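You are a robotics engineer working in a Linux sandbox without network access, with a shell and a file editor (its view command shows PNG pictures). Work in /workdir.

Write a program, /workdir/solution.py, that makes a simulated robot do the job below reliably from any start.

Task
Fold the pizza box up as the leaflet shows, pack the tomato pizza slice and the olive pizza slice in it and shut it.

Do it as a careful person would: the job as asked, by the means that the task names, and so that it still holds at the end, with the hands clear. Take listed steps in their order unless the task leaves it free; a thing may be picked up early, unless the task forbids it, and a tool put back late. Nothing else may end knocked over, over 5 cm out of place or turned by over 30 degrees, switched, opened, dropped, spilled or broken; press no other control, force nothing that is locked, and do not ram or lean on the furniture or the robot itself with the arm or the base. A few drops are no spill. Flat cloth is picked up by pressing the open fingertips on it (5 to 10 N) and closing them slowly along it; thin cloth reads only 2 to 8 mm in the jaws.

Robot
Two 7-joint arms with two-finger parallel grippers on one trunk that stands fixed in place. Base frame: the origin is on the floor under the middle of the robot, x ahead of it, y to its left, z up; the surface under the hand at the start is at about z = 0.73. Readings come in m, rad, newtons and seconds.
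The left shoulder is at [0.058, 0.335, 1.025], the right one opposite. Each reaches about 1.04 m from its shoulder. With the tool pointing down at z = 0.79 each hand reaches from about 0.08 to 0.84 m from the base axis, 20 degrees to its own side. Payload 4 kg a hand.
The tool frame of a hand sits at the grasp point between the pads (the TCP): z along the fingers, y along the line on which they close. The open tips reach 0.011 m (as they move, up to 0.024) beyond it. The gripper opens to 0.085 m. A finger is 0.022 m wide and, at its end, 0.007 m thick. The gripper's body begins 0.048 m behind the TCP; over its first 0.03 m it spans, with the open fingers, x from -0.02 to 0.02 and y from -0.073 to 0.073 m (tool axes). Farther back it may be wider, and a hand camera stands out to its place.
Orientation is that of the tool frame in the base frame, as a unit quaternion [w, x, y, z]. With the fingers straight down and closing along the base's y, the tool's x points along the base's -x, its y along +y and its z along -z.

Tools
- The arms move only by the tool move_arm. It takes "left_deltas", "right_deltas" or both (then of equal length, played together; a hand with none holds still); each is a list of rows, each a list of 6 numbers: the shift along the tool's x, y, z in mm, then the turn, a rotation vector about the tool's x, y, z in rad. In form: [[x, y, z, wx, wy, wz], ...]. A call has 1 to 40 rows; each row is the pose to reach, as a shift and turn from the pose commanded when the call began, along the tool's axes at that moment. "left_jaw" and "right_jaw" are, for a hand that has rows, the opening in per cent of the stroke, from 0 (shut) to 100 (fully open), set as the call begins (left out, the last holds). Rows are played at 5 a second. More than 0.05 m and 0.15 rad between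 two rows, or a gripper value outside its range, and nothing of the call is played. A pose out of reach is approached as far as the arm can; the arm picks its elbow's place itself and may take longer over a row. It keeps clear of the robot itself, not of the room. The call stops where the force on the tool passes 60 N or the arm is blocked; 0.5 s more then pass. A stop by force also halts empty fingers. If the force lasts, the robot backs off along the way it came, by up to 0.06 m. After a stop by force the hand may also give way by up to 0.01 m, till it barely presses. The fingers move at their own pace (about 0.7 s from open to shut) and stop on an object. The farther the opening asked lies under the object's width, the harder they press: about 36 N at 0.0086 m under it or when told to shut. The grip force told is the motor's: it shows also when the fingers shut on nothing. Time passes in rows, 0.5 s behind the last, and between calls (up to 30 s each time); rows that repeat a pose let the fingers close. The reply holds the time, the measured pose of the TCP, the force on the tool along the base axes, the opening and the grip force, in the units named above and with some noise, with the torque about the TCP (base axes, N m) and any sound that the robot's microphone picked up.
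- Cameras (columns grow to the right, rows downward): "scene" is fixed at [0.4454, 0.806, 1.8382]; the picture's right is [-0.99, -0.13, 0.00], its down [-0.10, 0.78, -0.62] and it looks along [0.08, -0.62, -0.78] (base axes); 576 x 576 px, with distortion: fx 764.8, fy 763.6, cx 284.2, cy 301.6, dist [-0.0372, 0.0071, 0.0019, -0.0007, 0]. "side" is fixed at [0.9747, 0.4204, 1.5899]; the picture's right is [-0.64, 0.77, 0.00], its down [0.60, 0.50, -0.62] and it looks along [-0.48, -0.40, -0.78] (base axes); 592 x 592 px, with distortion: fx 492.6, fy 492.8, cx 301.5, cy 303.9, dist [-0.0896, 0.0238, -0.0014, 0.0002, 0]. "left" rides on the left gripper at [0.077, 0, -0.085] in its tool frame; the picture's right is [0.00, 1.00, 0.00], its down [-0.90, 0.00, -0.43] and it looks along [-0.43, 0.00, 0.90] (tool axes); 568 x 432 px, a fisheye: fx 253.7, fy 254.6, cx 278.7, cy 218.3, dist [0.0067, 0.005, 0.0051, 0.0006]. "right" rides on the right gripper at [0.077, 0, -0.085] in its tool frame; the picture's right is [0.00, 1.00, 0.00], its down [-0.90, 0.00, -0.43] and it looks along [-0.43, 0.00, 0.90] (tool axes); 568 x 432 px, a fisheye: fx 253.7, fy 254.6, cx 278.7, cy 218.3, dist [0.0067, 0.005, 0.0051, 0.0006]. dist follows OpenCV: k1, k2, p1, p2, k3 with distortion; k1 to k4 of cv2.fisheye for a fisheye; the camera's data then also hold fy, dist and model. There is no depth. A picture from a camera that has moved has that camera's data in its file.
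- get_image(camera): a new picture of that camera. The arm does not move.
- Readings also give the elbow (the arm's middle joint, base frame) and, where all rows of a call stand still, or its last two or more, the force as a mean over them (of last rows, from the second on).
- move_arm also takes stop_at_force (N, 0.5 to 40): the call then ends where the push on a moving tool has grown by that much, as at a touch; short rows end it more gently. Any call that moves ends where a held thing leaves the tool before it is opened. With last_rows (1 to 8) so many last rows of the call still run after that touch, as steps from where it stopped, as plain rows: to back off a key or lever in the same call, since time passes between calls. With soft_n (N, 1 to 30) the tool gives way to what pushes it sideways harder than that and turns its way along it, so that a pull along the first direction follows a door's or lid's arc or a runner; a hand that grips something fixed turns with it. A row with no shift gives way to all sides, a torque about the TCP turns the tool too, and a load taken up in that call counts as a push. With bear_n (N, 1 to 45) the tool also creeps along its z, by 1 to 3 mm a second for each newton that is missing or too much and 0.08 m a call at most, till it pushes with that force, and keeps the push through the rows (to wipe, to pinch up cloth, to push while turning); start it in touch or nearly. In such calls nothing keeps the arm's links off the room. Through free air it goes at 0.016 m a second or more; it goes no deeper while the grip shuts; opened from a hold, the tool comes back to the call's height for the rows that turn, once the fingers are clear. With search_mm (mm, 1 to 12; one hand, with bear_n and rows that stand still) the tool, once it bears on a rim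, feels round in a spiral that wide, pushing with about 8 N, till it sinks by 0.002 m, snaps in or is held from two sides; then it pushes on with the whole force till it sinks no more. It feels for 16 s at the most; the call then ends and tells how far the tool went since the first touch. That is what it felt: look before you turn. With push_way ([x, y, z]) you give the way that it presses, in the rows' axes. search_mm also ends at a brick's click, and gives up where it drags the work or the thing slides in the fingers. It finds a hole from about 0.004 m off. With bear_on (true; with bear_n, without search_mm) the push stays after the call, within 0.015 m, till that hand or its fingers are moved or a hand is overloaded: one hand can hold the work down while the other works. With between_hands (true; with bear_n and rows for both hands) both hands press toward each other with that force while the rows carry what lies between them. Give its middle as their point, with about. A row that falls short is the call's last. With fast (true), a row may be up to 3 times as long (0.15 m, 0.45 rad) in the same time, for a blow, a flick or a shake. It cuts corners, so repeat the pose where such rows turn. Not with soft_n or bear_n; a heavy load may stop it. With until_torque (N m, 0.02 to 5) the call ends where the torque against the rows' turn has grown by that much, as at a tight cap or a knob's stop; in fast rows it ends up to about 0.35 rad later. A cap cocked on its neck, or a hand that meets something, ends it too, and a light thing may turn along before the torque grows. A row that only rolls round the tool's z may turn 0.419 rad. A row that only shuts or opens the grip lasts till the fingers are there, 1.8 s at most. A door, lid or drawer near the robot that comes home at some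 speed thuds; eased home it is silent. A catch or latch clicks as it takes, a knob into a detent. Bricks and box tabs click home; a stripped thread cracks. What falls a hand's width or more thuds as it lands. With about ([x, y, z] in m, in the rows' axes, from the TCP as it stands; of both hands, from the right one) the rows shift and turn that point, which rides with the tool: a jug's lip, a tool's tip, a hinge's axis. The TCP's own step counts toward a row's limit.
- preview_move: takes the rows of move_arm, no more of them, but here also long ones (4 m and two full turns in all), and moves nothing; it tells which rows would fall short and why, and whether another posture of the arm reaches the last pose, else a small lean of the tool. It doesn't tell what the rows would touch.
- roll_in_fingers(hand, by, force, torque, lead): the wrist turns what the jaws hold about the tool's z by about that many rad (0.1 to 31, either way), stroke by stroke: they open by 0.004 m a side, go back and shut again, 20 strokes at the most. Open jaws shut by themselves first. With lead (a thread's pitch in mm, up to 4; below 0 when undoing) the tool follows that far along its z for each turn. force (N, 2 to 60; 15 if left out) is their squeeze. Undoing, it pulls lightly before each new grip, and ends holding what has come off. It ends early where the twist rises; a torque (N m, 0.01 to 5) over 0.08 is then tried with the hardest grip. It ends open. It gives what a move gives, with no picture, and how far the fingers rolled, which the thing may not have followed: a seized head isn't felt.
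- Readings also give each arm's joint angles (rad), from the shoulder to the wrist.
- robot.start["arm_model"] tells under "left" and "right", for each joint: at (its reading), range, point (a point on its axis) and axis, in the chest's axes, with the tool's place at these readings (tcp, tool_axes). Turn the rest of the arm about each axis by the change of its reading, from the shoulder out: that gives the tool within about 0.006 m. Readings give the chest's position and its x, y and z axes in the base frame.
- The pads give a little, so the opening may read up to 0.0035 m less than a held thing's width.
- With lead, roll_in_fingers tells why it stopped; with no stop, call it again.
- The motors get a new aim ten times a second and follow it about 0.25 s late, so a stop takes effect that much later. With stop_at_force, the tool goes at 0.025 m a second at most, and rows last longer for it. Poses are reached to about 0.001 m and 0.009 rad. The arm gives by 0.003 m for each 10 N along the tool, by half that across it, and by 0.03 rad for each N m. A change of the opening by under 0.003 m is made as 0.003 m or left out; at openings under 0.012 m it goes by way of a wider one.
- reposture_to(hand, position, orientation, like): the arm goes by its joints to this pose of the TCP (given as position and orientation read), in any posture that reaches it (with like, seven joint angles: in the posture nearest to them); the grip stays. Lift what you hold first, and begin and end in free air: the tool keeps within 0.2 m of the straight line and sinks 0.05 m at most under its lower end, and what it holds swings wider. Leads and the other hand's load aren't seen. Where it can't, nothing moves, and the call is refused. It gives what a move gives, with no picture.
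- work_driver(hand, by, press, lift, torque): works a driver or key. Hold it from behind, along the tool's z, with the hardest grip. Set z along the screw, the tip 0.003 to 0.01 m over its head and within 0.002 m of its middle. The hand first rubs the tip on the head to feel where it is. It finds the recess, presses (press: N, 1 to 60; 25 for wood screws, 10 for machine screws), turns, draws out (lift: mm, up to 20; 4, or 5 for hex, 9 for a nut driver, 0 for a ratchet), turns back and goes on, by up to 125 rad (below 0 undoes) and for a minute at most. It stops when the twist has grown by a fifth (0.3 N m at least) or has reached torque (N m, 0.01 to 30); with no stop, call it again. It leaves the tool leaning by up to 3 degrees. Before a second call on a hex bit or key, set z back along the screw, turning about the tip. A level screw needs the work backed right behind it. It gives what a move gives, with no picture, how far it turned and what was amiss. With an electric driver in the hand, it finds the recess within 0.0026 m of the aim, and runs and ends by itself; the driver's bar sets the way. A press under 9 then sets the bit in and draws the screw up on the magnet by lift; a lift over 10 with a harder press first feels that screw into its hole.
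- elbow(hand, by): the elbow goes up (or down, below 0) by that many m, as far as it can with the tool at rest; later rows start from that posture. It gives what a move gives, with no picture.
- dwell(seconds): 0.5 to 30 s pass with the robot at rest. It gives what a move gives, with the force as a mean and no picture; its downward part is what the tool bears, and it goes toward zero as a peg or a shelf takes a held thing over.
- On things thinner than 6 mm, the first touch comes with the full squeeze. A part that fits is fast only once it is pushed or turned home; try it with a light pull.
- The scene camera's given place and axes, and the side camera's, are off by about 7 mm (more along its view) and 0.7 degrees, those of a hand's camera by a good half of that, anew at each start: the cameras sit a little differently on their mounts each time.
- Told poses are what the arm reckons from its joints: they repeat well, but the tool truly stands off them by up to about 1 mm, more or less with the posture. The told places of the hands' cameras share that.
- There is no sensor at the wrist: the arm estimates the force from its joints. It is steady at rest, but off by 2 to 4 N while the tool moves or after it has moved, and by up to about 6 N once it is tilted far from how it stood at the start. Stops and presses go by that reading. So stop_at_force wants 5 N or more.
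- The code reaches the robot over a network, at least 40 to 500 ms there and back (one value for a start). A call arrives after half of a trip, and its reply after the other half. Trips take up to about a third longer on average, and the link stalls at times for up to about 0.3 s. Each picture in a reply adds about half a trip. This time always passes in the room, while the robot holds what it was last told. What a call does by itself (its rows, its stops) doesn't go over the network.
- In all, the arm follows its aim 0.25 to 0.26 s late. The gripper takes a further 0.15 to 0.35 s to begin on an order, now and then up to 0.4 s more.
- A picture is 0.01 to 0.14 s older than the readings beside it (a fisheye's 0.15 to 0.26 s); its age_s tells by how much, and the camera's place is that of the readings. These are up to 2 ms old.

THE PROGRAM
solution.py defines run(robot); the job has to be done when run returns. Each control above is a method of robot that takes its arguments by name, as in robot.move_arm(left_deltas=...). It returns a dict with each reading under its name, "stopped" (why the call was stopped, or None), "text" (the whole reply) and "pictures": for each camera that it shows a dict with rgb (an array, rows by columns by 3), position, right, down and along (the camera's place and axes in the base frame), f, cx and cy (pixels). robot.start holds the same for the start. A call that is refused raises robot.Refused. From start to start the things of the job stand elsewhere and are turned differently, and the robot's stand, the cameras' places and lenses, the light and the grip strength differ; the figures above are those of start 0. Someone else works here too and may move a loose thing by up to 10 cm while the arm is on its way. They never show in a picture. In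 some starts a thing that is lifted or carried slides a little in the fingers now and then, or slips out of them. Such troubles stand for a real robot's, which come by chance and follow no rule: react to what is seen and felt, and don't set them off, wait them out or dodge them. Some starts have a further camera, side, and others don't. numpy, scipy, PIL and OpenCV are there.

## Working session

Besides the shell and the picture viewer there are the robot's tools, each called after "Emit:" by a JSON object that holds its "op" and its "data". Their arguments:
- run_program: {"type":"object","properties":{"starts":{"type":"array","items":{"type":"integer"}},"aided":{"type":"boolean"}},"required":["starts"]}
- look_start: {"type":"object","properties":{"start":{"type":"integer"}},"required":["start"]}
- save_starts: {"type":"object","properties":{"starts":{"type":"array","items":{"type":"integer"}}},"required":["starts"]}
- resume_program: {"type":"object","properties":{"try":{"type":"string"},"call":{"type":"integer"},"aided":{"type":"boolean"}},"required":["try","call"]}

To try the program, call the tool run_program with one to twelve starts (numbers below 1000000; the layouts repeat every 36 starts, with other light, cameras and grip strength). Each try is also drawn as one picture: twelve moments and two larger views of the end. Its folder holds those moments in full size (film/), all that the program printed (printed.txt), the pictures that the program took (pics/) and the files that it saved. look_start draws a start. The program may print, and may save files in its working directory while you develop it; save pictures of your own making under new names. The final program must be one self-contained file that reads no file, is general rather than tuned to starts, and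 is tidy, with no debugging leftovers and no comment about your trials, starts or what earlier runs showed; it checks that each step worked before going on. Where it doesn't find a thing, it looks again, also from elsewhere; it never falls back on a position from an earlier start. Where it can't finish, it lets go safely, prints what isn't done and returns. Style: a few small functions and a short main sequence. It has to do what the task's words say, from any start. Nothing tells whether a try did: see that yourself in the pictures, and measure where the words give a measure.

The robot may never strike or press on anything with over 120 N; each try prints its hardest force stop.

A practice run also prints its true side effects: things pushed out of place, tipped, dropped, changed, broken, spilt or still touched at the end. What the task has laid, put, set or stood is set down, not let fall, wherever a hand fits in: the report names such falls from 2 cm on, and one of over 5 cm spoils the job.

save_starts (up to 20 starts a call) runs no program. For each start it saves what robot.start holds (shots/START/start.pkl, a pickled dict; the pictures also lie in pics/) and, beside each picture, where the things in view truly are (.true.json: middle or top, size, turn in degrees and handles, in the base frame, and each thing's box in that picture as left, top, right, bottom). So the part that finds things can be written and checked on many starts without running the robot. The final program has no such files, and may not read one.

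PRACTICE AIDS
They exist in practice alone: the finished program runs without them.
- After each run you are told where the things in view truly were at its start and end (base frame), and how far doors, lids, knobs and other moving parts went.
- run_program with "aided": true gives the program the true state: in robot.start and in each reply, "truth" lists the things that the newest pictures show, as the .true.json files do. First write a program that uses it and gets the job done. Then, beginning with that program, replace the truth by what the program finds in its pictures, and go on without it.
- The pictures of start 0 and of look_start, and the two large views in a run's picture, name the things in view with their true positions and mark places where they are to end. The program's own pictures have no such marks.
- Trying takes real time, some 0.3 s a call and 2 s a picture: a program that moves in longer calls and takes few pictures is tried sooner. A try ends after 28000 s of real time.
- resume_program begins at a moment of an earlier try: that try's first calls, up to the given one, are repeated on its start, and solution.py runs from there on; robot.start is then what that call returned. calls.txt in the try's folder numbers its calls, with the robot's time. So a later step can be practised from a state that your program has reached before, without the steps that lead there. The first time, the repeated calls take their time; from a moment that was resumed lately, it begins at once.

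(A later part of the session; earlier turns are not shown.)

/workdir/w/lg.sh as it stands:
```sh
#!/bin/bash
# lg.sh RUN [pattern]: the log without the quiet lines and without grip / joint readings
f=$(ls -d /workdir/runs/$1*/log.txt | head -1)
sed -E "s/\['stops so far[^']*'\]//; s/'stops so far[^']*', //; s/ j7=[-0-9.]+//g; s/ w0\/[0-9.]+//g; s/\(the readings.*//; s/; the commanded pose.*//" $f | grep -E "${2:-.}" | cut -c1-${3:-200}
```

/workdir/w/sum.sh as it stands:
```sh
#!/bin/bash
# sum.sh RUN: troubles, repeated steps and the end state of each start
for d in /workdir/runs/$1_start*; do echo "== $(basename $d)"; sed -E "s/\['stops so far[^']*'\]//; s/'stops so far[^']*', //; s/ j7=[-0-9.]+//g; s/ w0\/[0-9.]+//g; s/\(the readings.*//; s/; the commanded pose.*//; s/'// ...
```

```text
truly, parts that move: pizza box left side turns from 90 (shut) to 0 (open) degrees: 0 at the start, 0 to 148.2 on the way, 89.7 at the end; pizza box left front ear turns from 90 (shut) to 0 (open) degrees: -0 at the start, -25.7 to 155.8 on the way, 89.6 at the end; pizza box front wall turns from 90 (shut) to 0 (open) degrees: -0 at the start, -0.1 to 90.6 on the way, 89.5 at the end; pizza box left back ear turns from 90 (shut) to 0 (open) degrees: 0 at the start, -25.6 to 158.3 on the way, 92.4 at the end; pizza box back wall turns from 90 (shut) to 0 (open) degrees: -0 at the start, -3.3 to 90.5 on the way, 87.9 at the end; pizza box wall top turns from 90 (shut) to 0 (open) degrees: -0 at the start, -0 to 103.4 on the way, 93.6 at the end; pizza box inner wall turns from 90 (shut) to 0 (open) degrees: -0 at the start, -0 to 105.4 on the way, 85.6 at the end; pizza box right side turns from 90 (shut) to 0 (open) degrees: 0 at the start, 0 to 149.8 on the way, 90.5 at the end

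start 164: the program ran to its end; ended at 738 s after 341 calls; force stops 0; side effects: none; picture: runs/074_start164/film.png
truly, at the start (base frame, m): pizza box middle [0.457, -0.154, 0.731], turned 170.0 degrees; tomato pizza slice middle [0.436, 0.233, 0.75], turned 43.0 degrees; pizza box inside top [0.456, -0.155, 0.732], turned 170.0 degrees; olive pizza slice middle [0.497, 0.173, 0.75], turned 48.0 degrees; bottle pump middle [0.551, 0.52, 0.796], turned 0.0 degrees; serving board middle [0.466, 0.203, 0.736], turned -45.0 degrees; pizza box back wall middle [0.435, -0.273, 0.731], turned to -0.0 degrees (shut 90.0, open 0.0); pizza box left side middle [0.572, -0.174, 0.731], turned to 0.0 degrees (shut 90.0, open 0.0); pizza box left back ear middle [0.551, -0.292, 0.731], turned to 0.0 degrees (shut 90.0, open 0.0); pizza box right side middle [0.341, -0.133, 0.731], turned to 0.0 degrees (shut 90.0, open 0.0); pizza box right back ear middle [0.321, -0.252, 0.731], turned to 0.0 degrees (shut 90.0, open 0.0); palm brush middle [0.63, 0.525, 0.774], turned 90.0 degrees; pizza box front wall middle [0.478, -0.035, 0.731], turned to -0.0 degrees (shut 90.0, open 0.0); pizza box lid middle [0.415, -0.388, 0.731], turned to 0.0 degrees (shut 90.0, open 0.0); pizza box left front ear middle [0.593, -0.055, 0.731], turned to -0.0 degrees (shut 90.0, open 0.0); pizza box left lid wing middle [0.521, -0.411, 0.731], turned to 0.0 degrees (shut 90.0, open 0.0)
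truly, at the end (base frame, m): pizza box middle [0.342, -0.049, 0.731], turned 180.0 degrees; tomato pizza slice middle [0.345, -0.098, 0.74], turned -180.0 degrees; pizza box inside top [0.342, -0.05, 0.732], turned 180.0 degrees; olive pizza slice middle [0.344, -0.026, 0.74], turned -179.0 degrees; pizza box wall top middle [0.342, 0.044, 0.783], turned to 94.3 degrees (shut 90.0, open 0.0); pizza box lid middle [0.342, -0.054, 0.782], turned to 93.2 degrees (shut 90.0, open 0.0); pizza box lid flap middle [0.342, 0.037, 0.758], turned to 86.7 degrees (shut 90.0, open 0.0); pizza box front wall middle [0.342, 0.046, 0.757], turned to 89.5 degrees (shut 90.0, open 0.0); pizza box inner wall middle [0.342, 0.041, 0.757], turned to 84.9 degrees (shut 90.0, open 0.0); pizza box right front ear middle [0.28, 0.044, 0.757], turned to 89.6 degrees (shut 90.0, open 0.0); pizza box left front ear middle [0.404, 0.043, 0.757], turned to 89.6 degrees (shut 90.0, open 0.0); pizza box back wall middle [0.341, -0.145, 0.757], turned to 87.8 degrees (shut 90.0, open 0.0); pizza box right lid wing middle [0.255, -0.051, 0.761], turned to 93.4 degrees (shut 90.0, open 0.0); pizza box right back ear middle [0.278, -0.141, 0.757], turned to 89.5 degrees (shut 90.0, open 0.0); pizza box right side middle [0.251, -0.049, 0.757], turned to 89.7 degrees (shut 90.0, open 0.0); pizza box left back ear middle [0.405, -0.142, 0.757], turned to 89.5 degrees (shut 90.0, open 0.0)
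truly, parts that move: pizza box back wall turns from 90 (shut) to 0 (open) degrees: -0 at the start, -3.5 to 90.5 on the way, 87.8 at the end; pizza box left side turns from 90 (shut) to 0 (open) degrees: 0 at the start, 0 to 149.7 on the way, 89.8 at the end; pizza box left back ear turns from 90 (shut) to 0 (open) degrees: 0 at the start, -27.7 to 156 on the way, 89.5 at the end; pizza box right side turns from 90 (shut) to 0 (open) degrees: 0 at the start, 0 to 148.4 on the way, 89.7 at the end; pizza box right back ear turns from 90 (shut) to 0 (open) degrees: 0 at the start, -26.3 to 157 on the way, 89.5 at the end; pizza box front wall turns from 90 (shut) to 0 (open) degrees: -0 at the start, -0.1 to 90.5 on the way, 89.5 at the end; pizza box lid turns from 90 (shut) to 0 (open) degrees: 0 at the start, -3.1 to 93.2 on the way, 93.2 at the end; pizza box left front ear turns from 90 (shut) to 0 (open) degrees: -0 at the start, -27.7 to 157.4 on the way, 89.6 at the end

start 167: the program ran to its end; ended at 745 s after 340 calls; force stops 0; side effects: none; picture: runs/074_start167/film.png
truly, at the start (base frame, m): pizza box middle [0.405, -0.162, 0.731], turned 168.0 degrees; tomato pizza slice middle [0.456, 0.181, 0.75], turned 118.0 degrees; pizza box inside top [0.405, -0.163, 0.732], turned 168.0 degrees; olive pizza slice middle [0.53, 0.225, 0.75], turned 123.0 degrees; pizza box left back ear middle [0.496, -0.303, 0.731], turned to 0.0 degrees (shut 90.0, open 0.0); pizza box left side middle [0.52, -0.186, 0.731], turned to 0.0 degrees (shut 90.0, open 0.0); pizza box back wall middle [0.381, -0.281, 0.731], turned to -0.0 degrees (shut 90.0, open 0.0); serving board middle [0.493, 0.203, 0.736], turned 30.0 degrees; pizza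 box left lid wing middle [0.463, -0.421, 0.731], turned to 0.0 degrees (shut 90.0, open 0.0); pizza box left front ear middle [0.544, -0.067, 0.731], turned to -0.0 degrees (shut 90.0, open 0.0); pizza box lid middle [0.358, -0.395, 0.731], turned to 0.0 degrees (shut 90.0, open 0.0); pizza box front wall middle [0.429, -0.044, 0.731], turned to -0.0 degrees (shut 90.0, open 0.0); pizza box leaflet middle [0.76, -0.056, 0.863], turned -99.0 degrees; pizza box wall top middle [0.435, -0.016, 0.731], turned to -0.0 degrees (shut 90.0, open 0.0); pizza box right back ear middle [0.267, -0.257, 0.731], turned to 0.0 degrees (shut 90.0, open 0.0); pizza box right side middle [0.291, -0.139, 0.731], turned to 0.0 degrees (shut 90.0, open 0.0)
truly, at the end (base frame, m): pizza box middle [0.342, -0.041, 0.731], turned 180.0 degrees; tomato pizza slice middle [0.344, -0.091, 0.74], turned -177.0 degrees; pizza box inside top [0.342, -0.042, 0.732], turned 180.0 degrees; olive pizza slice middle [0.345, -0.021, 0.74], turned -176.0 degrees; pizza box wall top middle [0.342, 0.051, 0.783], turned to 94.4 degrees (shut 90.0, open 0.0); pizza box lid middle [0.342, -0.047, 0.782], turned to 92.7 degrees (shut 90.0, open 0.0); pizza box lid flap middle [0.342, 0.045, 0.76], turned to 87.1 degrees (shut 90.0, open 0.0); pizza box front wall middle [0.342, 0.054, 0.757], turned to 89.5 degrees (shut 90.0, open 0.0); pizza box inner wall middle [0.342, 0.049, 0.757], turned to 84.8 degrees (shut 90.0, open 0.0); pizza box right front ear middle [0.281, 0.052, 0.757], turned to 89.6 degrees (shut 90.0, open 0.0); pizza box left front ear middle [0.404, 0.051, 0.757], turned to 89.6 degrees (shut 90.0, open 0.0); pizza box right lid wing middle [0.256, -0.043, 0.761], turned to 94.8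 degrees (shut 90.0, open 0.0); pizza box back wall middle [0.341, -0.137, 0.757], turned to 87.7 degrees (shut 90.0, open 0.0); pizza box right back ear middle [0.278, -0.133, 0.757], turned to 89.5 degrees (shut 90.0, open 0.0); pizza box right side middle [0.251, -0.041, 0.757], turned to 89.9 degrees (shut 90.0, open 0.0); pizza box left back ear middle [0.405, -0.134, 0.757], turned to 89.5 degrees (shut 90.0, open 0.0)
truly, parts that move: pizza box left back ear turns from 90 (shut) to 0 (open) degrees: 0 at the start, -27.3 to 158.5 on the way, 89.5 at the end; pizza box left side turns from 90 (shut) to 0 (open) degrees: 0 at the start, 0 to 148.8 on the way, 89.8 at the end; pizza box back wall turns from 90 (shut) to 0 (open) degrees: -0 at the start, -3.6 to 90.5 on the way, 87.7 at the end; pizza box left lid wing turns from 90 (shut) to 0 (open) degrees: 0 at the start, 0 to 158.6 on the way, 94.6 at the end; pizza box left front ear turns from 90 (shut) to 0 (open) degrees: -0 at the start, -27.4 to 159 on the way, 89.6 at the end; pizza box lid turns from 90 (shut) to 0 (open) degrees: 0 at the start, -0.4 to 92.7 on the way, 92.7 at the end; pizza box front wall turns from 90 (shut) to 0 (open) degrees: -0 at the start, -0.1 to 90.5 on the way, 89.5 at the end; pizza box wall top turns from 90 (shut) to 0 (open) degrees: -0 at the start, -0 to 102.8 on the way, 94.4 at the end

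start 169: the program ran to its end; ended at 779 s after 366 calls; force stops 0; side effects: none; picture: runs/074_start169/film.png
truly, at the start (base frame, m): pizza box middle [0.386, -0.205, 0.731], turned -164.0 degrees; tomato pizza slice middle [0.372, 0.106, 0.75], turned -165.0 degrees; pizza box inside top [0.386, -0.206, 0.732], turned -164.0 degrees; olive pizza slice middle [0.347, 0.188, 0.75], turned -160.0 degrees; pizza box leaflet middle [0.702, -0.286, 0.863], turned -80.0 degrees; pizza box left back ear middle [0.53, -0.289, 0.731], turned to 0.0 degrees (shut 90.0, open 0.0); pizza box left lid wing middle [0.555, -0.408, 0.731], turned to 0.0 degrees (shut 90.0, open 0.0); pizza box back wall middle [0.418, -0.321, 0.731], turned to -0.0 degrees (shut 90.0, open 0.0); pizza box lid middle [0.449, -0.434, 0.731], turned to 0.0 degrees (shut 90.0, open 0.0); pizza box left side middle [0.499, -0.173, 0.731], turned to 0.0 degrees (shut 90.0, open 0.0); serving board middle [0.359, 0.147, 0.736], turned 107.0 degrees; bottle pump middle [0.501, 0.47, 0.796], turned 0.0 degrees; pizza box right back ear middle [0.305, -0.352, 0.731], turned to 0.0 degrees (shut 90.0, open 0.0); pizza box lid flap middle [0.48, -0.542, 0.731], turned to 0.0 degrees (shut 90.0, open 0.0); pizza box right lid wing middle [0.346, -0.466, 0.731], turned to 0.0 degrees (shut 90.0, open 0.0); palm brush middle [0.58, 0.475, 0.774], turned 90.0 degrees
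truly, at the end (base frame, m): pizza box middle [0.31, -0.098, 0.731], turned -180.0 degrees; tomato pizza slice middle [0.312, -0.154, 0.74], turned -179.0 degrees; pizza box inside top [0.31, -0.099, 0.732], turned -180.0 degrees; olive pizza slice middle [0.31, -0.073, 0.74], turned -180.0 degrees; pizza box wall top middle [0.31, -0.006, 0.783], turned to 93.9 degrees (shut 90.0, open 0.0); pizza box lid middle [0.31, -0.104, 0.782], turned to 92.9 degrees (shut 90.0, open 0.0); pizza box lid flap middle [0.31, -0.012, 0.759], turned to 87.0 degrees (shut 90.0, open 0.0); pizza box front wall middle [0.31, -0.003, 0.757], turned to 89.5 degrees (shut 90.0, open 0.0); pizza box inner wall middle [0.31, -0.008, 0.757], turned to 85.3 degrees (shut 90.0, open 0.0); pizza box right front ear middle [0.248, -0.006, 0.757], turned to 89.6 degrees (shut 90.0, open 0.0); pizza box left front ear middle [0.371, -0.006, 0.757], turned to 89.6 degrees (shut 90.0, open 0.0); pizza box right lid wing middle [0.224, -0.1, 0.761], turned to 94.7 degrees (shut 90.0, open 0.0); pizza box back wall middle [0.31, -0.194, 0.757], turned to 87.8 degrees (shut 90.0, open 0.0); pizza box right back ear middle [0.246, -0.19, 0.757], turned to 90.0 degrees (shut 90.0, open 0.0); pizza box right side middle [0.218, -0.098, 0.757], turned to 89.7 degrees (shut 90.0, open 0.0); pizza box left back ear middle [0.373, -0.19, 0.757], turned to 90.0 degrees (shut 90.0, open 0.0)
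truly, parts that move: pizza box left back ear turns from 90 (shut) to 0 (open) degrees: 0 at the start, -23.3 to 157.9 on the way, 90 at the end; pizza box left lid wing turns from 90 (shut) to 0 (open) degrees: 0 at the start, 0 to 158.7 on the way, 94.7 at the end; pizza box back wall turns from 90 (shut) to 0 (open) degrees: -0 at the start, -2.2 to 90.5 on the way, 87.8 at the end; pizza box lid turns from 90 (shut) to 0 (open) degrees: 0 at the start, -2.1 to 92.9 on the way, 92.9 at the end; pizza box left side turns from 90 (shut) to 0 (open) degrees: 0 at the start, 0 to 147.4 on the way, 89.7 at the end; pizza box right back ear turns from 90 (shut) to 0 (open) degrees: 0 at the start, -26.6 to 154.7 on the way, 90 at the end; pizza box lid flap turns from 90 (shut) to 0 (open) degrees: 0 at the start, -0.1 to 141.6 on the way, 87 at the end; pizza box right lid wing turns from 90 (shut) to 0 (open) degrees: 0 at the start, 0 to 160 on the way, 94.7 at the end

start 170: the program ran to its end; ended at 748 s after 341 calls; force stops 0; side effects: none; picture: runs/074_start170/film.png
truly, at the start (base frame, m): pizza box middle [0.379, -0.247, 0.731], turned -174.0 degrees; tomato pizza slice middle [0.41, 0.24, 0.75], turned -24.0 degrees; pizza box inside top [0.379, -0.248, 0.732], turned -174.0 degrees; olive pizza slice middle [0.378, 0.16, 0.75], turned -19.0 degrees; pizza box left side middle [0.495, -0.235, 0.731], turned to 0.0 degrees (shut 90.0, open 0.0); pizza box leaflet middle [0.745, -0.174, 0.863], turned -110.0 degrees; pizza box left front ear middle [0.482, -0.114, 0.731], turned to -0.0 degrees (shut 90.0, open 0.0); pizza box left back ear middle [0.507, -0.354, 0.731], turned to 0.0 degrees (shut 90.0, open 0.0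); pizza box front wall middle [0.366, -0.127, 0.731], turned to -0.0 degrees (shut 90.0, open 0.0); pizza box back wall middle [0.391, -0.367, 0.731], turned to -0.0 degrees (shut 90.0, open 0.0); pizza box wall top middle [0.363, -0.099, 0.731], turned to -0.0 degrees (shut 90.0, open 0.0); pizza box inner wall middle [0.36, -0.071, 0.731], turned to -0.0 degrees (shut 90.0, open 0.0); serving board middle [0.394, 0.2, 0.736], turned -112.0 degrees; pizza box left lid wing middle [0.512, -0.476, 0.731], turned to 0.0 degrees (shut 90.0, open 0.0); pizza box right side middle [0.262, -0.26, 0.731], turned to 0.0 degrees (shut 90.0, open 0.0); pizza box lid middle [0.404, -0.484, 0.731], turned to 0.0 degrees (shut 90.0, open 0.0)
truly, at the end (base frame, m): pizza box middle [0.341, -0.046, 0.731], turned -180.0 degrees; tomato pizza slice middle [0.345, -0.101, 0.74], turned 3.0 degrees; pizza box inside top [0.341, -0.047, 0.732], turned -180.0 degrees; olive pizza slice middle [0.344, -0.024, 0.74], turned 2.0 degrees; pizza box wall top middle [0.341, 0.047, 0.783], turned to 94.4 degrees (shut 90.0, open 0.0); pizza box lid middle [0.341, -0.051, 0.784], turned to 91.8 degrees (shut 90.0, open 0.0); pizza box lid flap middle [0.341, 0.041, 0.762], turned to 87.9 degrees (shut 90.0, open 0.0); pizza box front wall middle [0.341, 0.049, 0.757], turned to 89.5 degrees (shut 90.0, open 0.0); pizza box inner wall middle [0.341, 0.044, 0.757], turned to 84.8 degrees (shut 90.0, open 0.0); pizza box right front ear middle [0.279, 0.046, 0.757], turned to 89.6 degrees (shut 90.0, open 0.0); pizza box left front ear middle [0.402, 0.047, 0.757], turned to 89.6 degrees (shut 90.0, open 0.0); pizza box right lid wing middle [0.254, -0.048, 0.763], turned to 91.0 degrees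 (shut 90.0, open 0.0); pizza box back wall middle [0.341, -0.141, 0.757], turned to 87.7 degrees (shut 90.0, open 0.0); pizza box right back ear middle [0.278, -0.138, 0.757], turned to 89.5 degrees (shut 90.0, open 0.0); pizza box right side middle [0.25, -0.046, 0.757], turned to 89.7 degrees (shut 90.0, open 0.0); pizza box left lid wing middle [0.427, -0.047, 0.763], turned to 93.2 degrees (shut 90.0, open 0.0)
truly, parts that move: pizza box left side turns from 90 (shut) to 0 (open) degrees: 0 at the start, 0 to 149.1 on the way, 89.8 at the end; pizza box left front ear turns from 90 (shut) to 0 (open) degrees: -0 at the start, -27.7 to 160.4 on the way, 89.6 at the end; pizza box left back ear turns from 90 (shut) to 0 (open) degrees: 0 at the start, -27.7 to 157.9 on the way, 89.5 at the end; pizza box front wall turns from 90 (shut) to 0 (open) degrees: -0 at the start, -0.1 to 90.5 on the way, 89.5 at the end; pizza box back wall turns from 90 (shut) to 0 (open) degrees: -0 at the start, -3.9 to 90.5 on the way, 87.7 at the end; pizza box wall top turns from 90 (shut) to 0 (open) degrees: -0 at the start, -0 to 102.8 on the way, 94.4 at the end; pizza box inner wall turns from 90 (shut) to 0 (open) degrees: -0 at the start, -0 to 105 on the way, 84.8 at the end; pizza box left lid wing turns from 90 (shut) to 0 (open) degrees: 0 at the start, 0 to 157.1 on the way, 93.2 at the end

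start 173: the program ran to its end; ended at 715 s after 344 calls; force stops 0; side effects: none; picture: runs/074_start173/film.png
truly, at the start (base frame, m): pizza box middle [0.467, -0.044, 0.731], turned -152.0 degrees; tomato pizza slice middle [0.514, 0.294, 0.75], turned -101.0 degrees; pizza box inside top [0.467, -0.045, 0.732], turned -152.0 degrees; olive pizza slice middle [0.429, 0.307, 0.75], turned -96.0 degrees; pizza box right side middle [0.364, -0.099, 0.731], turned to 0.0 degrees (shut 90.0, open 0.0); pizza box front wall middle [0.41, 0.062, 0.731], turned to -0.0 degrees (shut 90.0, open 0.0); pizza box left side middle [0.57, 0.011, 0.731], turned to 0.0 degrees (shut 90.0, open 0.0); pizza box back wall middle [0.524, -0.15, 0.731], turned to -0.0 degrees (shut 90.0, open 0.0); pizza box wall top middle [0.396, 0.087, 0.731], turned to -0.0 degrees (shut 90.0, open 0.0); pizza box right front ear middle [0.306, 0.008, 0.731], turned to -0.0 degrees (shut 90.0, open 0.0); pizza box right back ear middle [0.421, -0.205, 0.731], turned to 0.0 degrees (shut 90.0, open 0.0); pizza box left front ear middle [0.512, 0.118, 0.731], turned to -0.0 degrees (shut 90.0, open 0.0); pizza box inner wall middle [0.383, 0.112, 0.731], turned to -0.0 degrees (shut 90.0, open 0.0); pizza box left back ear middle [0.626, -0.095, 0.731], turned to 0.0 degrees (shut 90.0, open 0.0); bottle pump middle [0.601, 0.62, 0.796], turned 0.0 degrees; serving board middle [0.472, 0.301, 0.736], turned 171.0 degrees
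truly, at the end (base frame, m): pizza box middle [0.389, -0.008, 0.731], turned 180.0 degrees; tomato pizza slice middle [0.389, -0.061, 0.74], turned 0.0 degrees; pizza box inside top [0.389, -0.009, 0.732], turned 180.0 degrees; olive pizza slice middle [0.389, 0.011, 0.74], turned 0.0 degrees; pizza box wall top middle [0.39, 0.084, 0.783], turned to 93.6 degrees (shut 90.0, open 0.0); pizza box lid middle [0.389, -0.014, 0.781], turned to 93.6 degrees (shut 90.0, open 0.0); pizza box front wall middle [0.39, 0.087, 0.757], turned to 89.5 degrees (shut 90.0, open 0.0); pizza box inner wall middle [0.39, 0.081, 0.757], turned to 85.6 degrees (shut 90.0, open 0.0); pizza box right front ear middle [0.328, 0.084, 0.757], turned to 89.6 degrees (shut 90.0, open 0.0); pizza box lid flap middle [0.39, 0.078, 0.757], turned to 86.3 degrees (shut 90.0, open 0.0); pizza box left front ear middle [0.451, 0.084, 0.757], turned to 89.6 degrees (shut 90.0, open 0.0); pizza box back wall middle [0.389, -0.104, 0.757], turned to 87.8 degrees (shut 90.0, open 0.0); pizza box right lid wing middle [0.303, -0.01, 0.76], turned to 92.6 degrees (shut 90.0, open 0.0); pizza box right back ear middle [0.326, -0.1, 0.757], turned to 90.4 degrees (shut 90.0, open 0.0); pizza box right side middle [0.298, -0.008, 0.757], turned to 90.1 degrees (shut 90.0, open 0.0); pizza box left back ear middle [0.452, -0.101, 0.757], turned to 90.2 degrees (shut 90.0, open 0.0)
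truly, parts that move: pizza box right side turns from 90 (shut) to 0 (open) degrees: 0 at the start, 0 to 149.8 on the way, 90.1 at the end; pizza box front wall turns from 90 (shut) to 0 (open) degrees: -0 at the start, -0.1 to 90.5 on the way, 89.5 at the end; pizza box left side turns from 90 (shut) to 0 (open) degrees: 0 at the start, 0 to 148.8 on the way, 89.8 at the end; pizza box back wall turns from 90 (shut) to 0 (open) degrees: -0 at the start, -4.2 to 90.5 on the way, 87.8 at the end; pizza box wall top turns from 90 (shut) to 0 (open) degrees: -0 at the start, -0 to 101.8 on the way, 93.6 at the end; pizza box right front ear turns from 90 (shut) to 0 (open) degrees: -0 at the start, -27.7 to 170.5 on the way, 89.6 at the end; pizza box right back ear turns from 90 (shut) to 0 (open) degrees: 0 at the start, -27.7 to 157.9 on the way, 90.4 at the end; pizza box left front ear turns from 90 (shut) to 0 (open) degrees: -0 at the start, -27.2 to 157.5 on the way, 89.6 at the end

start 175: the program ran to its end; ended at 792 s after 341 calls; force stops 0; side effects: none; picture: runs/074_start175/film.png
truly, at the start (base frame, m): pizza box middle [0.398, -0.076, 0.731], turned 176.0 degrees; tomato pizza slice middle [0.352, 0.282, 0.75], turned -16.0 degrees; pizza box inside top [0.398, -0.077, 0.732], turned 176.0 degrees; olive pizza slice middle [0.331, 0.199, 0.75], turned -11.0 degrees; bottle pump middle [0.501, 0.57, 0.796], turned 0.0 degrees; palm brush middle [0.58, 0.575, 0.774], turned 90.0 degrees; serving board middle [0.341, 0.241, 0.736], turned -104.0 degrees; pizza box left side middle [0.515, -0.084, 0.731], turned to 0.0 degrees (shut 90.0, open 0.0); pizza box leaflet middle [0.688, -0.115, 0.863], turned -99.0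 degrees; pizza box back wall middle [0.389, -0.196, 0.731], turned to -0.0 degrees (shut 90.0, open 0.0); pizza box left back ear middle [0.506, -0.204, 0.731], turned to 0.0 degrees (shut 90.0, open 0.0); pizza box front wall middle [0.407, 0.044, 0.731], turned to -0.0 degrees (shut 90.0, open 0.0); pizza box right side middle [0.281, -0.068, 0.731], turned to 0.0 degrees (shut 90.0, open 0.0); pizza box left front ear middle [0.523, 0.037, 0.731], turned to -0.0 degrees (shut 90.0, open 0.0); pizza box right back ear middle [0.273, -0.187, 0.731], turned to 0.0 degrees (shut 90.0, open 0.0); pizza box inner wall middle [0.411, 0.101, 0.731], turned to -0.0 degrees (shut 90.0, open 0.0)
truly, at the end (base frame, m): pizza box middle [0.312, -0.008, 0.731], turned 180.0 degrees; tomato pizza slice middle [0.314, -0.064, 0.74], turned -1.0 degrees; pizza box inside top [0.312, -0.009, 0.732], turned 180.0 degrees; olive pizza slice middle [0.315, 0.011, 0.74], turned 0.0 degrees; pizza box wall top middle [0.313, 0.084, 0.783], turned to 94.4 degrees (shut 90.0, open 0.0); pizza box lid middle [0.312, -0.013, 0.785], turned to 90.5 degrees (shut 90.0, open 0.0); pizza box lid flap middle [0.313, 0.078, 0.766], turned to 89.1 degrees (shut 90.0, open 0.0); pizza box front wall middle [0.313, 0.087, 0.757], turned to 89.5 degrees (shut 90.0, open 0.0); pizza box inner wall middle [0.313, 0.082, 0.757], turned to 84.8 degrees (shut 90.0, open 0.0); pizza box right front ear middle [0.251, 0.085, 0.757], turned to 89.6 degrees (shut 90.0, open 0.0); pizza box left front ear middle [0.375, 0.084, 0.757], turned to 89.6 degrees (shut 90.0, open 0.0); pizza box right lid wing middle [0.226, -0.008, 0.765], turned to 93.8 degrees (shut 90.0, open 0.0); pizza box back wall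 middle [0.311, -0.104, 0.757], turned to 87.9 degrees (shut 90.0, open 0.0); pizza box right back ear middle [0.248, -0.098, 0.757], turned to 93.1 degrees (shut 90.0, open 0.0); pizza box right side middle [0.221, -0.007, 0.757], turned to 89.9 degrees (shut 90.0, open 0.0); pizza box left lid wing middle [0.398, -0.01, 0.765], turned to 94.6 degrees (shut 90.0, open 0.0)
truly, parts that move: pizza box left side turns from 90 (shut) to 0 (open) degrees: 0 at the start, 0 to 149.5 on the way, 89.7 at the end; pizza box back wall turns from 90 (shut) to 0 (open) degrees: -0 at the start, -2.8 to 90.5 on the way, 87.9 at the end; pizza box left back ear turns from 90 (shut) to 0 (open) degrees: 0 at the start, -27.7 to 155.4 on the way, 91.8 at the end; pizza box front wall turns from 90 (shut) to 0 (open) degrees: -0 at the start, -0.1 to 90.5 on the way, 89.5 at the end; pizza box right side turns from 90 (shut) to 0 (open) degrees: 0 at the start, 0 to 150.1 on the way, 89.9 at the end; pizza box left front ear turns from 90 (shut) to 0 (open) degrees: -0 at the start, -27.7 to 160.9 on the way, 89.6 at the end; pizza box right back ear turns from 90 (shut) to 0 (open) degrees: 0 at the start, -27.7 to 158 on the way, 93.1 at the end; pizza box inner wall turns from 90 (shut) to 0 (open) degrees: -0 at the start, -0 to 104.7 on the way, 84.8 at the end

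start 177: the program ran to its end; ended at 513 s after 241 calls; force stops 1, the hardest at 60 N; side effects: none; picture: runs/074_start177/film.png
truly, at the start (base frame, m): pizza box middle [0.503, -0.197, 0.731], turned 161.0 degrees; tomato pizza slice middle [0.454, 0.181, 0.75], turned 125.0 degrees; pizza box inside top [0.502, -0.198, 0.732], turned 161.0 degrees; olive pizza slice middle [0.523, 0.232, 0.75], turned 130.0 degrees; serving board middle [0.489, 0.207, 0.736], turned 37.0 degrees; pizza box back wall middle [0.464, -0.311, 0.731], turned to -0.0 degrees (shut 90.0, open 0.0); pizza box right side middle [0.392, -0.159, 0.731], turned to 0.0 degrees (shut 90.0, open 0.0); pizza box left side middle [0.614, -0.234, 0.731], turned to 0.0 degrees (shut 90.0, open 0.0); pizza box right back ear middle [0.354, -0.273, 0.731], turned to 0.0 degrees (shut 90.0, open 0.0); pizza box left back ear middle [0.575, -0.348, 0.731], turned to 0.0 degrees (shut 90.0, open 0.0); pizza box front wall middle [0.541, -0.082, 0.731], turned to -0.0 degrees (shut 90.0, open 0.0); pizza box lid middle [0.427, -0.422, 0.731], turned to 0.0 degrees (shut 90.0, open 0.0); pizza box wall top middle [0.55, -0.056, 0.731], turned to -0.0 degrees (shut 90.0, open 0.0); pizza box right front ear middle [0.431, -0.044, 0.731], turned to -0.0 degrees (shut 90.0, open 0.0); pizza box left front ear middle [0.652, -0.119, 0.731], turned to -0.0 degrees (shut 90.0, open 0.0); pizza box inner wall middle [0.559, -0.029, 0.731], turned to -0.0 degrees (shut 90.0, open 0.0)
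truly, at the end (base frame, m): pizza box middle [0.471, -0.164, 0.731], turned 175.0 degrees; tomato pizza slice middle [0.454, 0.181, 0.75], turned 125.0 degrees; pizza box inside top [0.471, -0.166, 0.732], turned 175.0 degrees; olive pizza slice middle [0.523, 0.232, 0.75], turned 130.0 degrees; pizza box wall top middle [0.479, -0.072, 0.783], turned to 95.8 degrees (shut 90.0, open 0.0); pizza box right front ear middle [0.418, -0.067, 0.756], turned to 89.6 degrees (shut 90.0, open 0.0); pizza box front wall middle [0.479, -0.07, 0.757], turned to 89.5 degrees (shut 90.0, open 0.0); pizza box inner wall middle [0.478, -0.075, 0.757], turned to 83.4 degrees (shut 90.0, open 0.0); pizza box left front ear middle [0.54, -0.078, 0.757], turned to 89.6 degrees (shut 90.0, open 0.0); pizza box right side middle [0.381, -0.157, 0.757], turned to 90.9 degrees (shut 90.0, open 0.0); pizza box lid middle [0.451, -0.401, 0.731], turned to 0.0 degrees (shut 90.0, open 0.0); pizza box right back ear middle [0.4, -0.249, 0.756], turned to 94.3 degrees (shut 90.0, open 0.0); pizza box left back ear middle [0.526, -0.261, 0.757], turned to 92.2 degrees (shut 90.0, open 0.0); pizza box back wall middle [0.461, -0.285, 0.731], turned to -0.0 degrees (shut 90.0, open 0.0); pizza box right lid wing middle [0.342, -0.396, 0.731], turned to 0.1 degrees (shut 90.0, open 0.0); pizza box left side middle [0.562, -0.172, 0.757], turned to 89.9 degrees (shut 90.0, open 0.0)
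truly, parts that move: pizza box back wall turns from 90 (shut) to 0 (open) degrees: -0 at the start, -3.7 to 0.4 on the way, -0 at the end; pizza box right side turns from 90 (shut) to 0 (open) degrees: 0 at the start, 0 to 149.8 on the way, 90.9 at the end; pizza box left side turns from 90 (shut) to 0 (open) degrees: 0 at the start, 0 to 148.5 on the way, 89.9 at the end; pizza box right back ear turns from 90 (shut) to 0 (open) degrees: 0 at the start, -27.7 to 159.5 on the way, 94.3 at the end; pizza box left back ear turns from 90 (shut) to 0 (open) degrees: 0 at the start, -26.5 to 156.7 on the way, 92.2 at the end; pizza box front wall turns from 90 (shut) to 0 (open) degrees: -0 at the start, -0.1 to 90.1 on the way, 89.5 at the end; pizza box lid turns from 90 (shut) to 0 (open) degrees: 0 at the start, -0.4 to 0.2 on the way, 0 at the end; pizza box wall top turns from 90 (shut) to 0 (open) degrees: -0 at the start, -0 to 101.5 on the way, 95.8 at the end

start 179: the program ran to its end; ended at 806 s after 341 calls; force stops 0; side effects: none; picture: runs/074_start179/film.png
truly, at the start (base frame, m): pizza box middle [0.39, -0.193, 0.731], turned 162.0 degrees; tomato pizza slice middle [0.422, 0.172, 0.75], turned 120.0 degrees; pizza box inside top [0.39, -0.194, 0.732], turned 162.0 degrees; olive pizza slice middle [0.494, 0.217, 0.75], turned 125.0 degrees; serving board middle [0.458, 0.195, 0.736], turned 32.0 degrees; pizza box leaflet middle [0.685, -0.207, 0.863], turned -90.0 degrees; pizza box left side middle [0.502, -0.229, 0.731], turned to -0.0 degrees (shut 90.0, open 0.0); pizza box left back ear middle [0.464, -0.343, 0.731], turned to 0.0 degrees (shut 90.0, open 0.0); pizza box left front ear middle [0.539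, -0.114, 0.731], turned to -0.0 degrees (shut 90.0, open 0.0); pizza box back wall middle [0.353, -0.308, 0.731], turned to -0.0 degrees (shut 90.0, open 0.0); pizza box front wall middle [0.428, -0.078, 0.731], turned to -0.0 degrees (shut 90.0, open 0.0); pizza box wall top middle [0.436, -0.051, 0.731], turned to -0.0 degrees (shut 90.0, open 0.0); bottle pump middle [0.551, 0.52, 0.796], turned 0.0 degrees; pizza box inner wall middle [0.445, -0.025, 0.731], turned to -0.0 degrees (shut 90.0, open 0.0); pizza box right side middle [0.279, -0.157, 0.731], turned to 0.0 degrees (shut 90.0, open 0.0); pizza box left lid wing middle [0.419, -0.456, 0.731], turned to 0.0 degrees (shut 90.0, open 0.0)
truly, at the end (base frame, m): pizza box middle [0.34, -0.051, 0.731], turned -180.0 degrees; tomato pizza slice middle [0.343, -0.102, 0.74], turned -179.0 degrees; pizza box inside top [0.34, -0.052, 0.732], turned -180.0 degrees; olive pizza slice middle [0.342, -0.023, 0.74], turned -180.0 degrees; pizza box wall top middle [0.34, 0.041, 0.783], turned to 93.7 degrees (shut 90.0, open 0.0); pizza box lid middle [0.34, -0.057, 0.783], turned to 92.4 degrees (shut 90.0, open 0.0); pizza box lid flap middle [0.34, 0.035, 0.761], turned to 87.5 degrees (shut 90.0, open 0.0); pizza box front wall middle [0.34, 0.044, 0.757], turned to 89.5 degrees (shut 90.0, open 0.0); pizza box inner wall middle [0.34, 0.039, 0.757], turned to 85.5 degrees (shut 90.0, open 0.0); pizza box right front ear middle [0.278, 0.041, 0.757], turned to 89.6 degrees (shut 90.0, open 0.0); pizza box left front ear middle [0.402, 0.041, 0.757], turned to 89.6 degrees (shut 90.0, open 0.0); pizza box right lid wing middle [0.253, -0.053, 0.762], turned to 93.0 degrees (shut 90.0, open 0.0); pizza box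 back wall middle [0.34, -0.147, 0.757], turned to 87.7 degrees (shut 90.0, open 0.0); pizza box right back ear middle [0.277, -0.144, 0.757], turned to 89.5 degrees (shut 90.0, open 0.0); pizza box right side middle [0.249, -0.051, 0.757], turned to 89.7 degrees (shut 90.0, open 0.0); pizza box left back ear middle [0.403, -0.144, 0.757], turned to 89.5 degrees (shut 90.0, open 0.0)
truly, parts that move: pizza box left side turns from 90 (shut) to 0 (open) degrees: -0 at the start, -0 to 149.6 on the way, 89.7 at the end; pizza box left back ear turns from 90 (shut) to 0 (open) degrees: 0 at the start, -27.7 to 157 on the way, 89.5 at the end; pizza box left front ear turns from 90 (shut) to 0 (open) degrees: -0 at the start, -27.7 to 155.7 on the way, 89.6 at the end; pizza box back wall turns from 90 (shut) to 0 (open) degrees: -0 at the start, -3.1 to 90.5 on the way, 87.7 at the end; pizza box front wall turns from 90 (shut) to 0 (open) degrees: -0 at the start, -0.1 to 90.7 on the way, 89.5 at the end; pizza box wall top turns from 90 (shut) to 0 (open) degrees: -0 at the start, -0 to 97.5 on the way, 93.7 at the end; pizza box inner wall turns from 90 (shut) to 0 (open) degrees: -0 at the start, -0 to 105.2 on the way, 85.5 at the end; pizza box right side turns from 90 (shut) to 0 (open) degrees: 0 at the start, 0 to 149.8 on the way, 89.7 at the end
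```

```bash
cd /workdir; w/sum.sh 074; grep -h 'confirm' runs/074_*/log.txt | awk '$1 ~ /^[-*](2[5-9][0-9]|3[0-9][0-9])$/' | tr '\n' ';' | sed -E 's/ confirm//g; s/  +/ /g' | cut -c1-2500
```

```text
== 074_start157
#END call 341 t736 {fwall: 90, wtop: 94, iwall: 85, bwall: 88, lid: 92, flap: 88, nside: 91, nwing: 94, nbear: 90, nfear: 90, fside: 90, fwing: 94, fbear: 90, ffear: 90}
== 074_start159
#END call 343 t725 {fwall: 90, wtop: 94, iwall: 85, bwall: 88, lid: 93, flap: 87, nside: 90, nwing: 94, nbear: 90, nfear: 90, fside: 90, fwing: 95, fbear: 90, ffear: 90}
== 074_start160
!283 t647 pack.put l F[-1, 1, 0] w50/1.8 tomato[348, -60, 740, 0, 0] [stopped in row 13 (left hand): the held thing left the tool
#END call 343 t785 {fwall: 90, wtop: 94, iwall: 86, bwall: 88, lid: 92, flap: 88, nside: 90, nwing: 94, nbear: 93, nfear: 90, fside: 90, fwing: 95, fbear: 92, ffear: 90}
== 074_start164
!144 t320 lock_front l F[0, 2, -1] w18/0.8 wtop=87 iwall=81 nfear=90 [stopped in row 6 (left hand): the held thing left the tool
#END call 341 t737 {fwall: 90, wtop: 94, iwall: 85, bwall: 88, lid: 93, flap: 87, nside: 90, nwing: 93, nbear: 90, nfear: 90, fside: 90, fwing: 94, fbear: 90, ffear: 90}
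== 074_start167
!279 t609 pack.put l F[1, 1, 1] w50/1.9 tomato[344, -93, 740, 180, 0] [stopped in row 13 (left hand): the held thing left the tool
!299 t638 put.travel l F[0, 2, 0] w50/1.0 olive[439, 106, 797, 151, 0] [stopped in row 8 (left hand): the held thing left the tool
!302 t646 pack.put l F[1, 3, -1] w50/1.7 olive[346, -20, 742, 180, 0] ["stopped in row 13 (left hand): the force on the tool changed by as much as was asked
#END call 340 t745 {fwall: 90, wtop: 94, iwall: 85, bwall: 88, lid: 93, flap: 87, nside: 90, nwing: 95, nbear: 90, nfear: 90, fside: 90, fwing: 95, fbear: 90, ffear: 90}
== 074_start169
#END call 366 t778 {fwall: 90, wtop: 94, iwall: 85, bwall: 88, lid: 93, flap: 87, nside: 90, nwing: 95, nbear: 90, nfear: 90, fside: 90, fwing: 95, fbear: 90, ffear: 90}
== 074_start170
#END call 341 t747 {fwall: 90, wtop: 94, iwall: 85, bwall: 88, lid: 92, flap: 88, nside: 90, nwing: 91, nbear: 90, nfear: 90, fside: 90, fwing: 93, fbear: 90, ffear: 90}
== 074_start173
#END call 344 t715 {fwall: 90, wtop: 94, iwall: 86, bwall: 88, lid: 94, flap: 86, nside: 90, nwing: 93, nbear: 90, nfear: 90, fside: 90, fwing: 94, fbear: 90, ffear: 90}
== 074_start175
!299 t682 pick.lift l F[1, 0, -1] w50/1.3 olive[331, 199, 799, 348, 1] [stopped in row 5 (left hand): the held thing left the tool
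#END call 341 t791 {fwall: 90, wtop: 94, iwall: 85, bwall: 88, lid: 90, flap: 89, nside: 90, nwing: 94, nbear: 93, nfear: 90, fside: 90, fwing: 95, fbear: 92, ffear: 90}
== 074_start177
*9 survey [ 502.  -194.1  161.6] err [-0.9  2.7  0.1] 743/743 
!151 t331 lock_front.grip l F[1, 0, 1] w8/0.0 wtop=97 iwall=83 [heard: click, click, stopped in row 4 (right hand): the force on the tool passed its limit at 60 N 
the inner wall: stopped in row 4 (right hand): the force on the tool passed its limit at 60 N 
the inner wall: the tabs have not clicked
the inner wall: the tabs have not clicked
the inner wall: the tabs have not clicked
Stopped: the inner wall did not work. Not done: the inner wall, the back wall, the fronts lock, the near wing, the far wing, the flap, packing the slices, shutting the lid.
#END call 241 t513 {fwall: 90, wtop: 96, iwall: 83, bwall: 0, lid: 0, flap: 0, nside: 91, nwing: 0, nbear: 94, nfear: 90, fside: 90, fwing: 0, fbear: 92, ffear: 90}
== 074_start179
!141 t344 lock_front l F[0, 0, 4] w32/0.2 wtop=81 iwall=66 nfear=90 ffear=90 [stopped in row 3 (left hand): the held thing left the tool
!144 t349 lock_front l F[0, 0, -2] w17/1.9 iwall=81 [stopped in row 6 (left hand): the held thing left the tool
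#END call 341 t805 {fwall: 90, wtop: 94, iwall: 86, bwall: 88, lid: 92, flap: 88, nside: 90, nwing: 93, nbear: 90, nfear: 90, fside: 90, fwing: 94, fbear: 90, ffear: 90}
-251 [-0.5 -0.9 -0.2] 64;-281 [-0.8 1.2 0.1] 236;-302 [-0.8 1.4 0.1] 254;-315 [-0.9 -3.7 -0.2] 135;-253 [ 1.8 -2.5 -0.2] 66;-283 [-0.3 -0.2 0.1] 218;-304 [ 0.1 -0.4 -0.1] 236;-317 [ 2.5 -3.2 -0.4] 136;-252 [ 0.4 -1.4 -0.2] 68;-282 [-0.3 0.7 0.1] 231;-304 [-0.7 0.6 0.1] 254;-317 [-0.3 -1. -0.2] 140;-251 [-0.4 -0.2 0.4] 65;-281 [-0.9 1.2 0.1] 239;-302 [-0.7 1.2 0.1] 251;-315 [-1.9 -0.8 -0.1] 148;-278 [-0.9 0.6 0.2] 230;-301 [-0.6 0.4 0.1] 255;-314 [-1.6 -0.7 -0.2] 149;-258 [ 4.3 -0.8 -0.1] 111;-276 [ 0.1 -2.1 -0.2] 66;-306 [-0.3 0.7 0.1] 215;-327 [-0.3 0.6 0.1] 233;-340 [-1. -2.3 -0.2] 158;-251 [-1.2 -0.6 -0.2] 66;-281 [-1.5 1.5 0.1] 200;-302 [-1.4 1.8 0.1] 229;*315 [-1.1 -6.6 -0.1] 164;-254 [ 0.9 -2. -0.3] 64;-284 [0.2 0.9 0.3] 234;-305 [0.5 0.9 0.1] 254;-318 [-0.4 -4.4 -0.2] 149;-250 [-0.9 -1.5 -0.2] 68;-280 [-0.7 0.1 0.2] 224;-302 [-0.2 -0. 0. ] 243;*315 [ 0.4 -6.5 -0.3] 137;-251 [-1.5 -1.1 -0.1] 66;-281 [-0.1 0.7 0.2] 219;-302 [0.4 0.6 0. ] 239;-315 [-1.5 -2.3 -0.1] 140;
```

```bash
cd /workdir; grep -h '^\*.*confirm' runs/07[14]_*/log.txt | tr '\n' ';' | sed -E 's/ confirm//g; s/  +/ /g'; echo; w/lg.sh 074_start177 '^.1(4[4-9]|5[0-5]) '; for d in runs/07[14]_*; do grep -E 'lock_front.bear|lock_front.grip|lock_front.wait' $d/log.txt | head -4 | sed -E 's/^.[0-9]+ t[0-9]+ lock_front.//; s/ j7=[-0-9.]+//; s/\[.stops.*//' | cut -c1-62 | tr '\n' '|'; echo; done | cut -c1-200
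```

```text
*204 [-6.1 0.7 0.7] 152;*203 [-7.9 1.7 1. ] 138;*129 [-1.5 6.5 -0.3] 160;*134 [ 2.4 6.1 -0. ] 155;*206 [-6.9 1.3 0.9] 129;*315 [-1.1 -6.6 -0.1] 164;*315 [ 0.4 -6.5 -0.3] 137;*205 [-7.8 2.7 1.1] 137;
 144 t318 lock_front l F[2, -2, 4] w32/0.2 wtop=101 iwall=43 
 145 t319 lock_front l F[2, -1, 3] w32/0.3 iwall=51 
 146 t321 lock_front l F[2, -6, 1] w20/6.0 wtop=97 iwall=66 
 147 t324 lock_front l F[-2, -3, -1] w6/40.6 wtop=74 iwall=106 
 148 t325 lock_front.lift r F[0, -1, -1] box[468, -171, 732, 176, 0] 
 149 t328 lock_front r F[-1, -3, 0]  
 150 t329 lock_front.bear r F[-8, -10, 46]  
!151 t331 lock_front.grip l F[1, 0, 1] w8/0.0 wtop=97 iwall=83 ['heard: click, click', 'stopped in row 4 (right hand): the force on the tool passed its limit at 60 N 
 152 t334 let_go.grip l F[1, 0, 1] w28/0.1  
 153 t335 look.lift l F[0, -1, -1] w28/0.0 r F[0, -2, 0]  
 154 t340 look.travel l F[2, 0, 0] r F[1, -1, 1]  
bear r F[-9, -6, 45] w0/32.5  |grip l F[0, 3, 1] w9/1.6 wtop=98 iwall=82 bwall=-4 box[459, -1|wait l F[0, 3, 1] w9/1.8  |grip l F[1, 1, 1] w85/0.1  |
bear r F[-5, -5, 43] w0/18.4 wtop=90 iwall=91 ['heard: click, |grip l F[1, 2, -3] w10/1.1 wtop=98 iwall=82 bwall=-4 box[459, |wait l F[1, 2, -3] w10/1.6  |grip l F[-1, -1, -1] w85/0.0  |
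bear r F[-9, -7, 47] w0/16.0 wtop=96 iwall=84 ['heard: click, |grip l F[0, 3, 1] w8/1.2 bwall=-3 box[518, -216, 736, 175, 3] |wait l F[0, 3, 1] w8/1.5  |grip l F[-1, 0, 1] w85/0.0  |
bear r F[-5, -6, 46] w0/30.8 wtop=80 iwall=101 |grip l F[1, 2, -1] w8/0.9 wtop=98 iwall=82 box[360, -171, 734,|wait l F[1, 2, -1] w8/1.3  |grip l F[2, 0, -1] w85/0.0  |
bear r F[-8, -7, 44] w0/20.3 wtop=90 iwall=91 ['heard: click, |grip l F[-2, 1, 0] w9/1.3 wtop=98 iwall=82 bwall=-3 box[463, -|wait l F[-2, 1, 0] w9/0.6  |grip l F[-1, -1, -1] w85/0.2  |
bear r F[-5, -4, 44] w0/18.8 wtop=88 iwall=93 ['heard: click, |grip l F[1, 2, -2] w9/0.2 wtop=98 iwall=82 bwall=-4 box[407, -|wait l F[1, 2, -2] w9/0.2  |grip l F[1, 2, -2] w85/0.2  |
bear r F[-8, -3, 45] w0/10.5 wtop=93 iwall=88 ['heard: click, |grip l F[-1, 2, 0] w8/1.5 wtop=98 iwall=82 bwall=-4 box[404, -|wait l F[-1, 2, 0] w8/1.5  |grip l F[-1, 0, 0] w85/0.1  |
bear r F[-9, -8, 43] w0/14.8 wtop=92 iwall=89 ['heard: click, |grip l F[0, 4, 1] w10/1.7 wtop=98 iwall=83 bwall=-3 box[510, -|wait l F[1, 4, 1] w10/1.8  |grip l F[-2, 2, 1] w85/0.2  |
bear r F[-4, -6, 45] w0/17.1 wtop=87 iwall=94 |grip l F[0, 2, -2] w9/1.5 wtop=98 iwall=82 bwall=-4 box[413, -|wait l F[0, 2, -2] w9/1.6  |grip l F[0, 0, 0] w85/0.2  |
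bear r F[-10, -6, 45] w0/22.5 wtop=80 iwall=100 |grip l F[1, 3, 0] w9/2.1 wtop=98 iwall=82 bwall=-3 box[452, -1|wait l F[1, 3, 0] w9/1.7  |grip l F[1, 0, 1] w85/0.0  |
bear r F[-8, -5, 43] w0/20.2 wtop=90 iwall=91 ['heard: click, |grip l F[0, 2, -3] w9/1.3 wtop=98 iwall=82 bwall=-3 box[404, -|wait l F[0, 2, -3] w9/1.4  |grip l F[-1, -1, -1] w85/0.1  |
bear r F[-6, -6, 45] w0/35.0  |grip l F[1, 3, -2] w8/1.3 wtop=98 iwall=82 bwall=-4 box[412, -|wait l F[2, 3, -2] w8/0.8  |grip l F[1, 0, -1] w85/0.0  |
bear r F[-6, -6, 45] w0/27.3 wtop=78 iwall=102 |grip l F[1, 3, -2] w9/1.3 wtop=98 iwall=82 bwall=-4 box[413, -|wait l F[1, 3, -2] w9/1.2  |grip l F[0, 1, -1] w85/0.1  |
bear r F[-6, -3, 44] w0/25.8  |grip l F[-1, 0, 1] w8/0.1 wtop=97 iwall=83 box[359, -230, 734,|wait l F[-1, 0, 1] w8/0.1  |grip l F[0, 1, 1] w85/0.0  |
bear r F[-6, -6, 43] w0/21.0 wtop=84 iwall=97 |grip l F[1, 3, 0] w9/1.7 wtop=98 iwall=82 bwall=-4 box[408, -1|wait l F[1, 3, 0] w9/0.9  |grip l F[0, 1, 1] w85/0.1  |
bear r F[-8, -7, 41] w0/34.0 wtop=88 iwall=92 ['heard: click, |grip l F[-2, 2, 0] w9/4.7 wtop=98 iwall=82 bwall=-4 box[459, -|wait l F[-2, 2, 0] w9/3.8  |grip l F[0, -1, -1] w85/0.1  |
bear r F[-5, -6, 44] w0/11.3 wtop=96 iwall=84 ['heard: click, |grip l F[0, 0, -1] w8/1.0 bwall=-3 box[353, -128, 735, 177, 2]|wait l F[0, 0, -1] w8/0.5  |grip l F[1, -1, 0] w85/0.0  |
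bear r F[-8, -10, 46] w0/30.7  |grip l F[1, 0, 1] w8/0.0 wtop=97 iwall=83 ['heard: click, clic|bear r F[-8, -9, 43] w0/31.3 box[469, -168, 733, 175, 1] |grip l F[1, 3, -1] w9/1.2 bwall=-4 box[469, -16
bear r F[-6, -7, 47] w0/27.3 box[412, -184, 733, 176, 1] |grip l F[0, 3, 3] w9/1.9 wtop=98 iwall=83 bwall=-3 ['heard: cl|wait l F[0, 3, 2] w9/1.6  |grip l F[-1, 0, 0] w85/0.2  |
```

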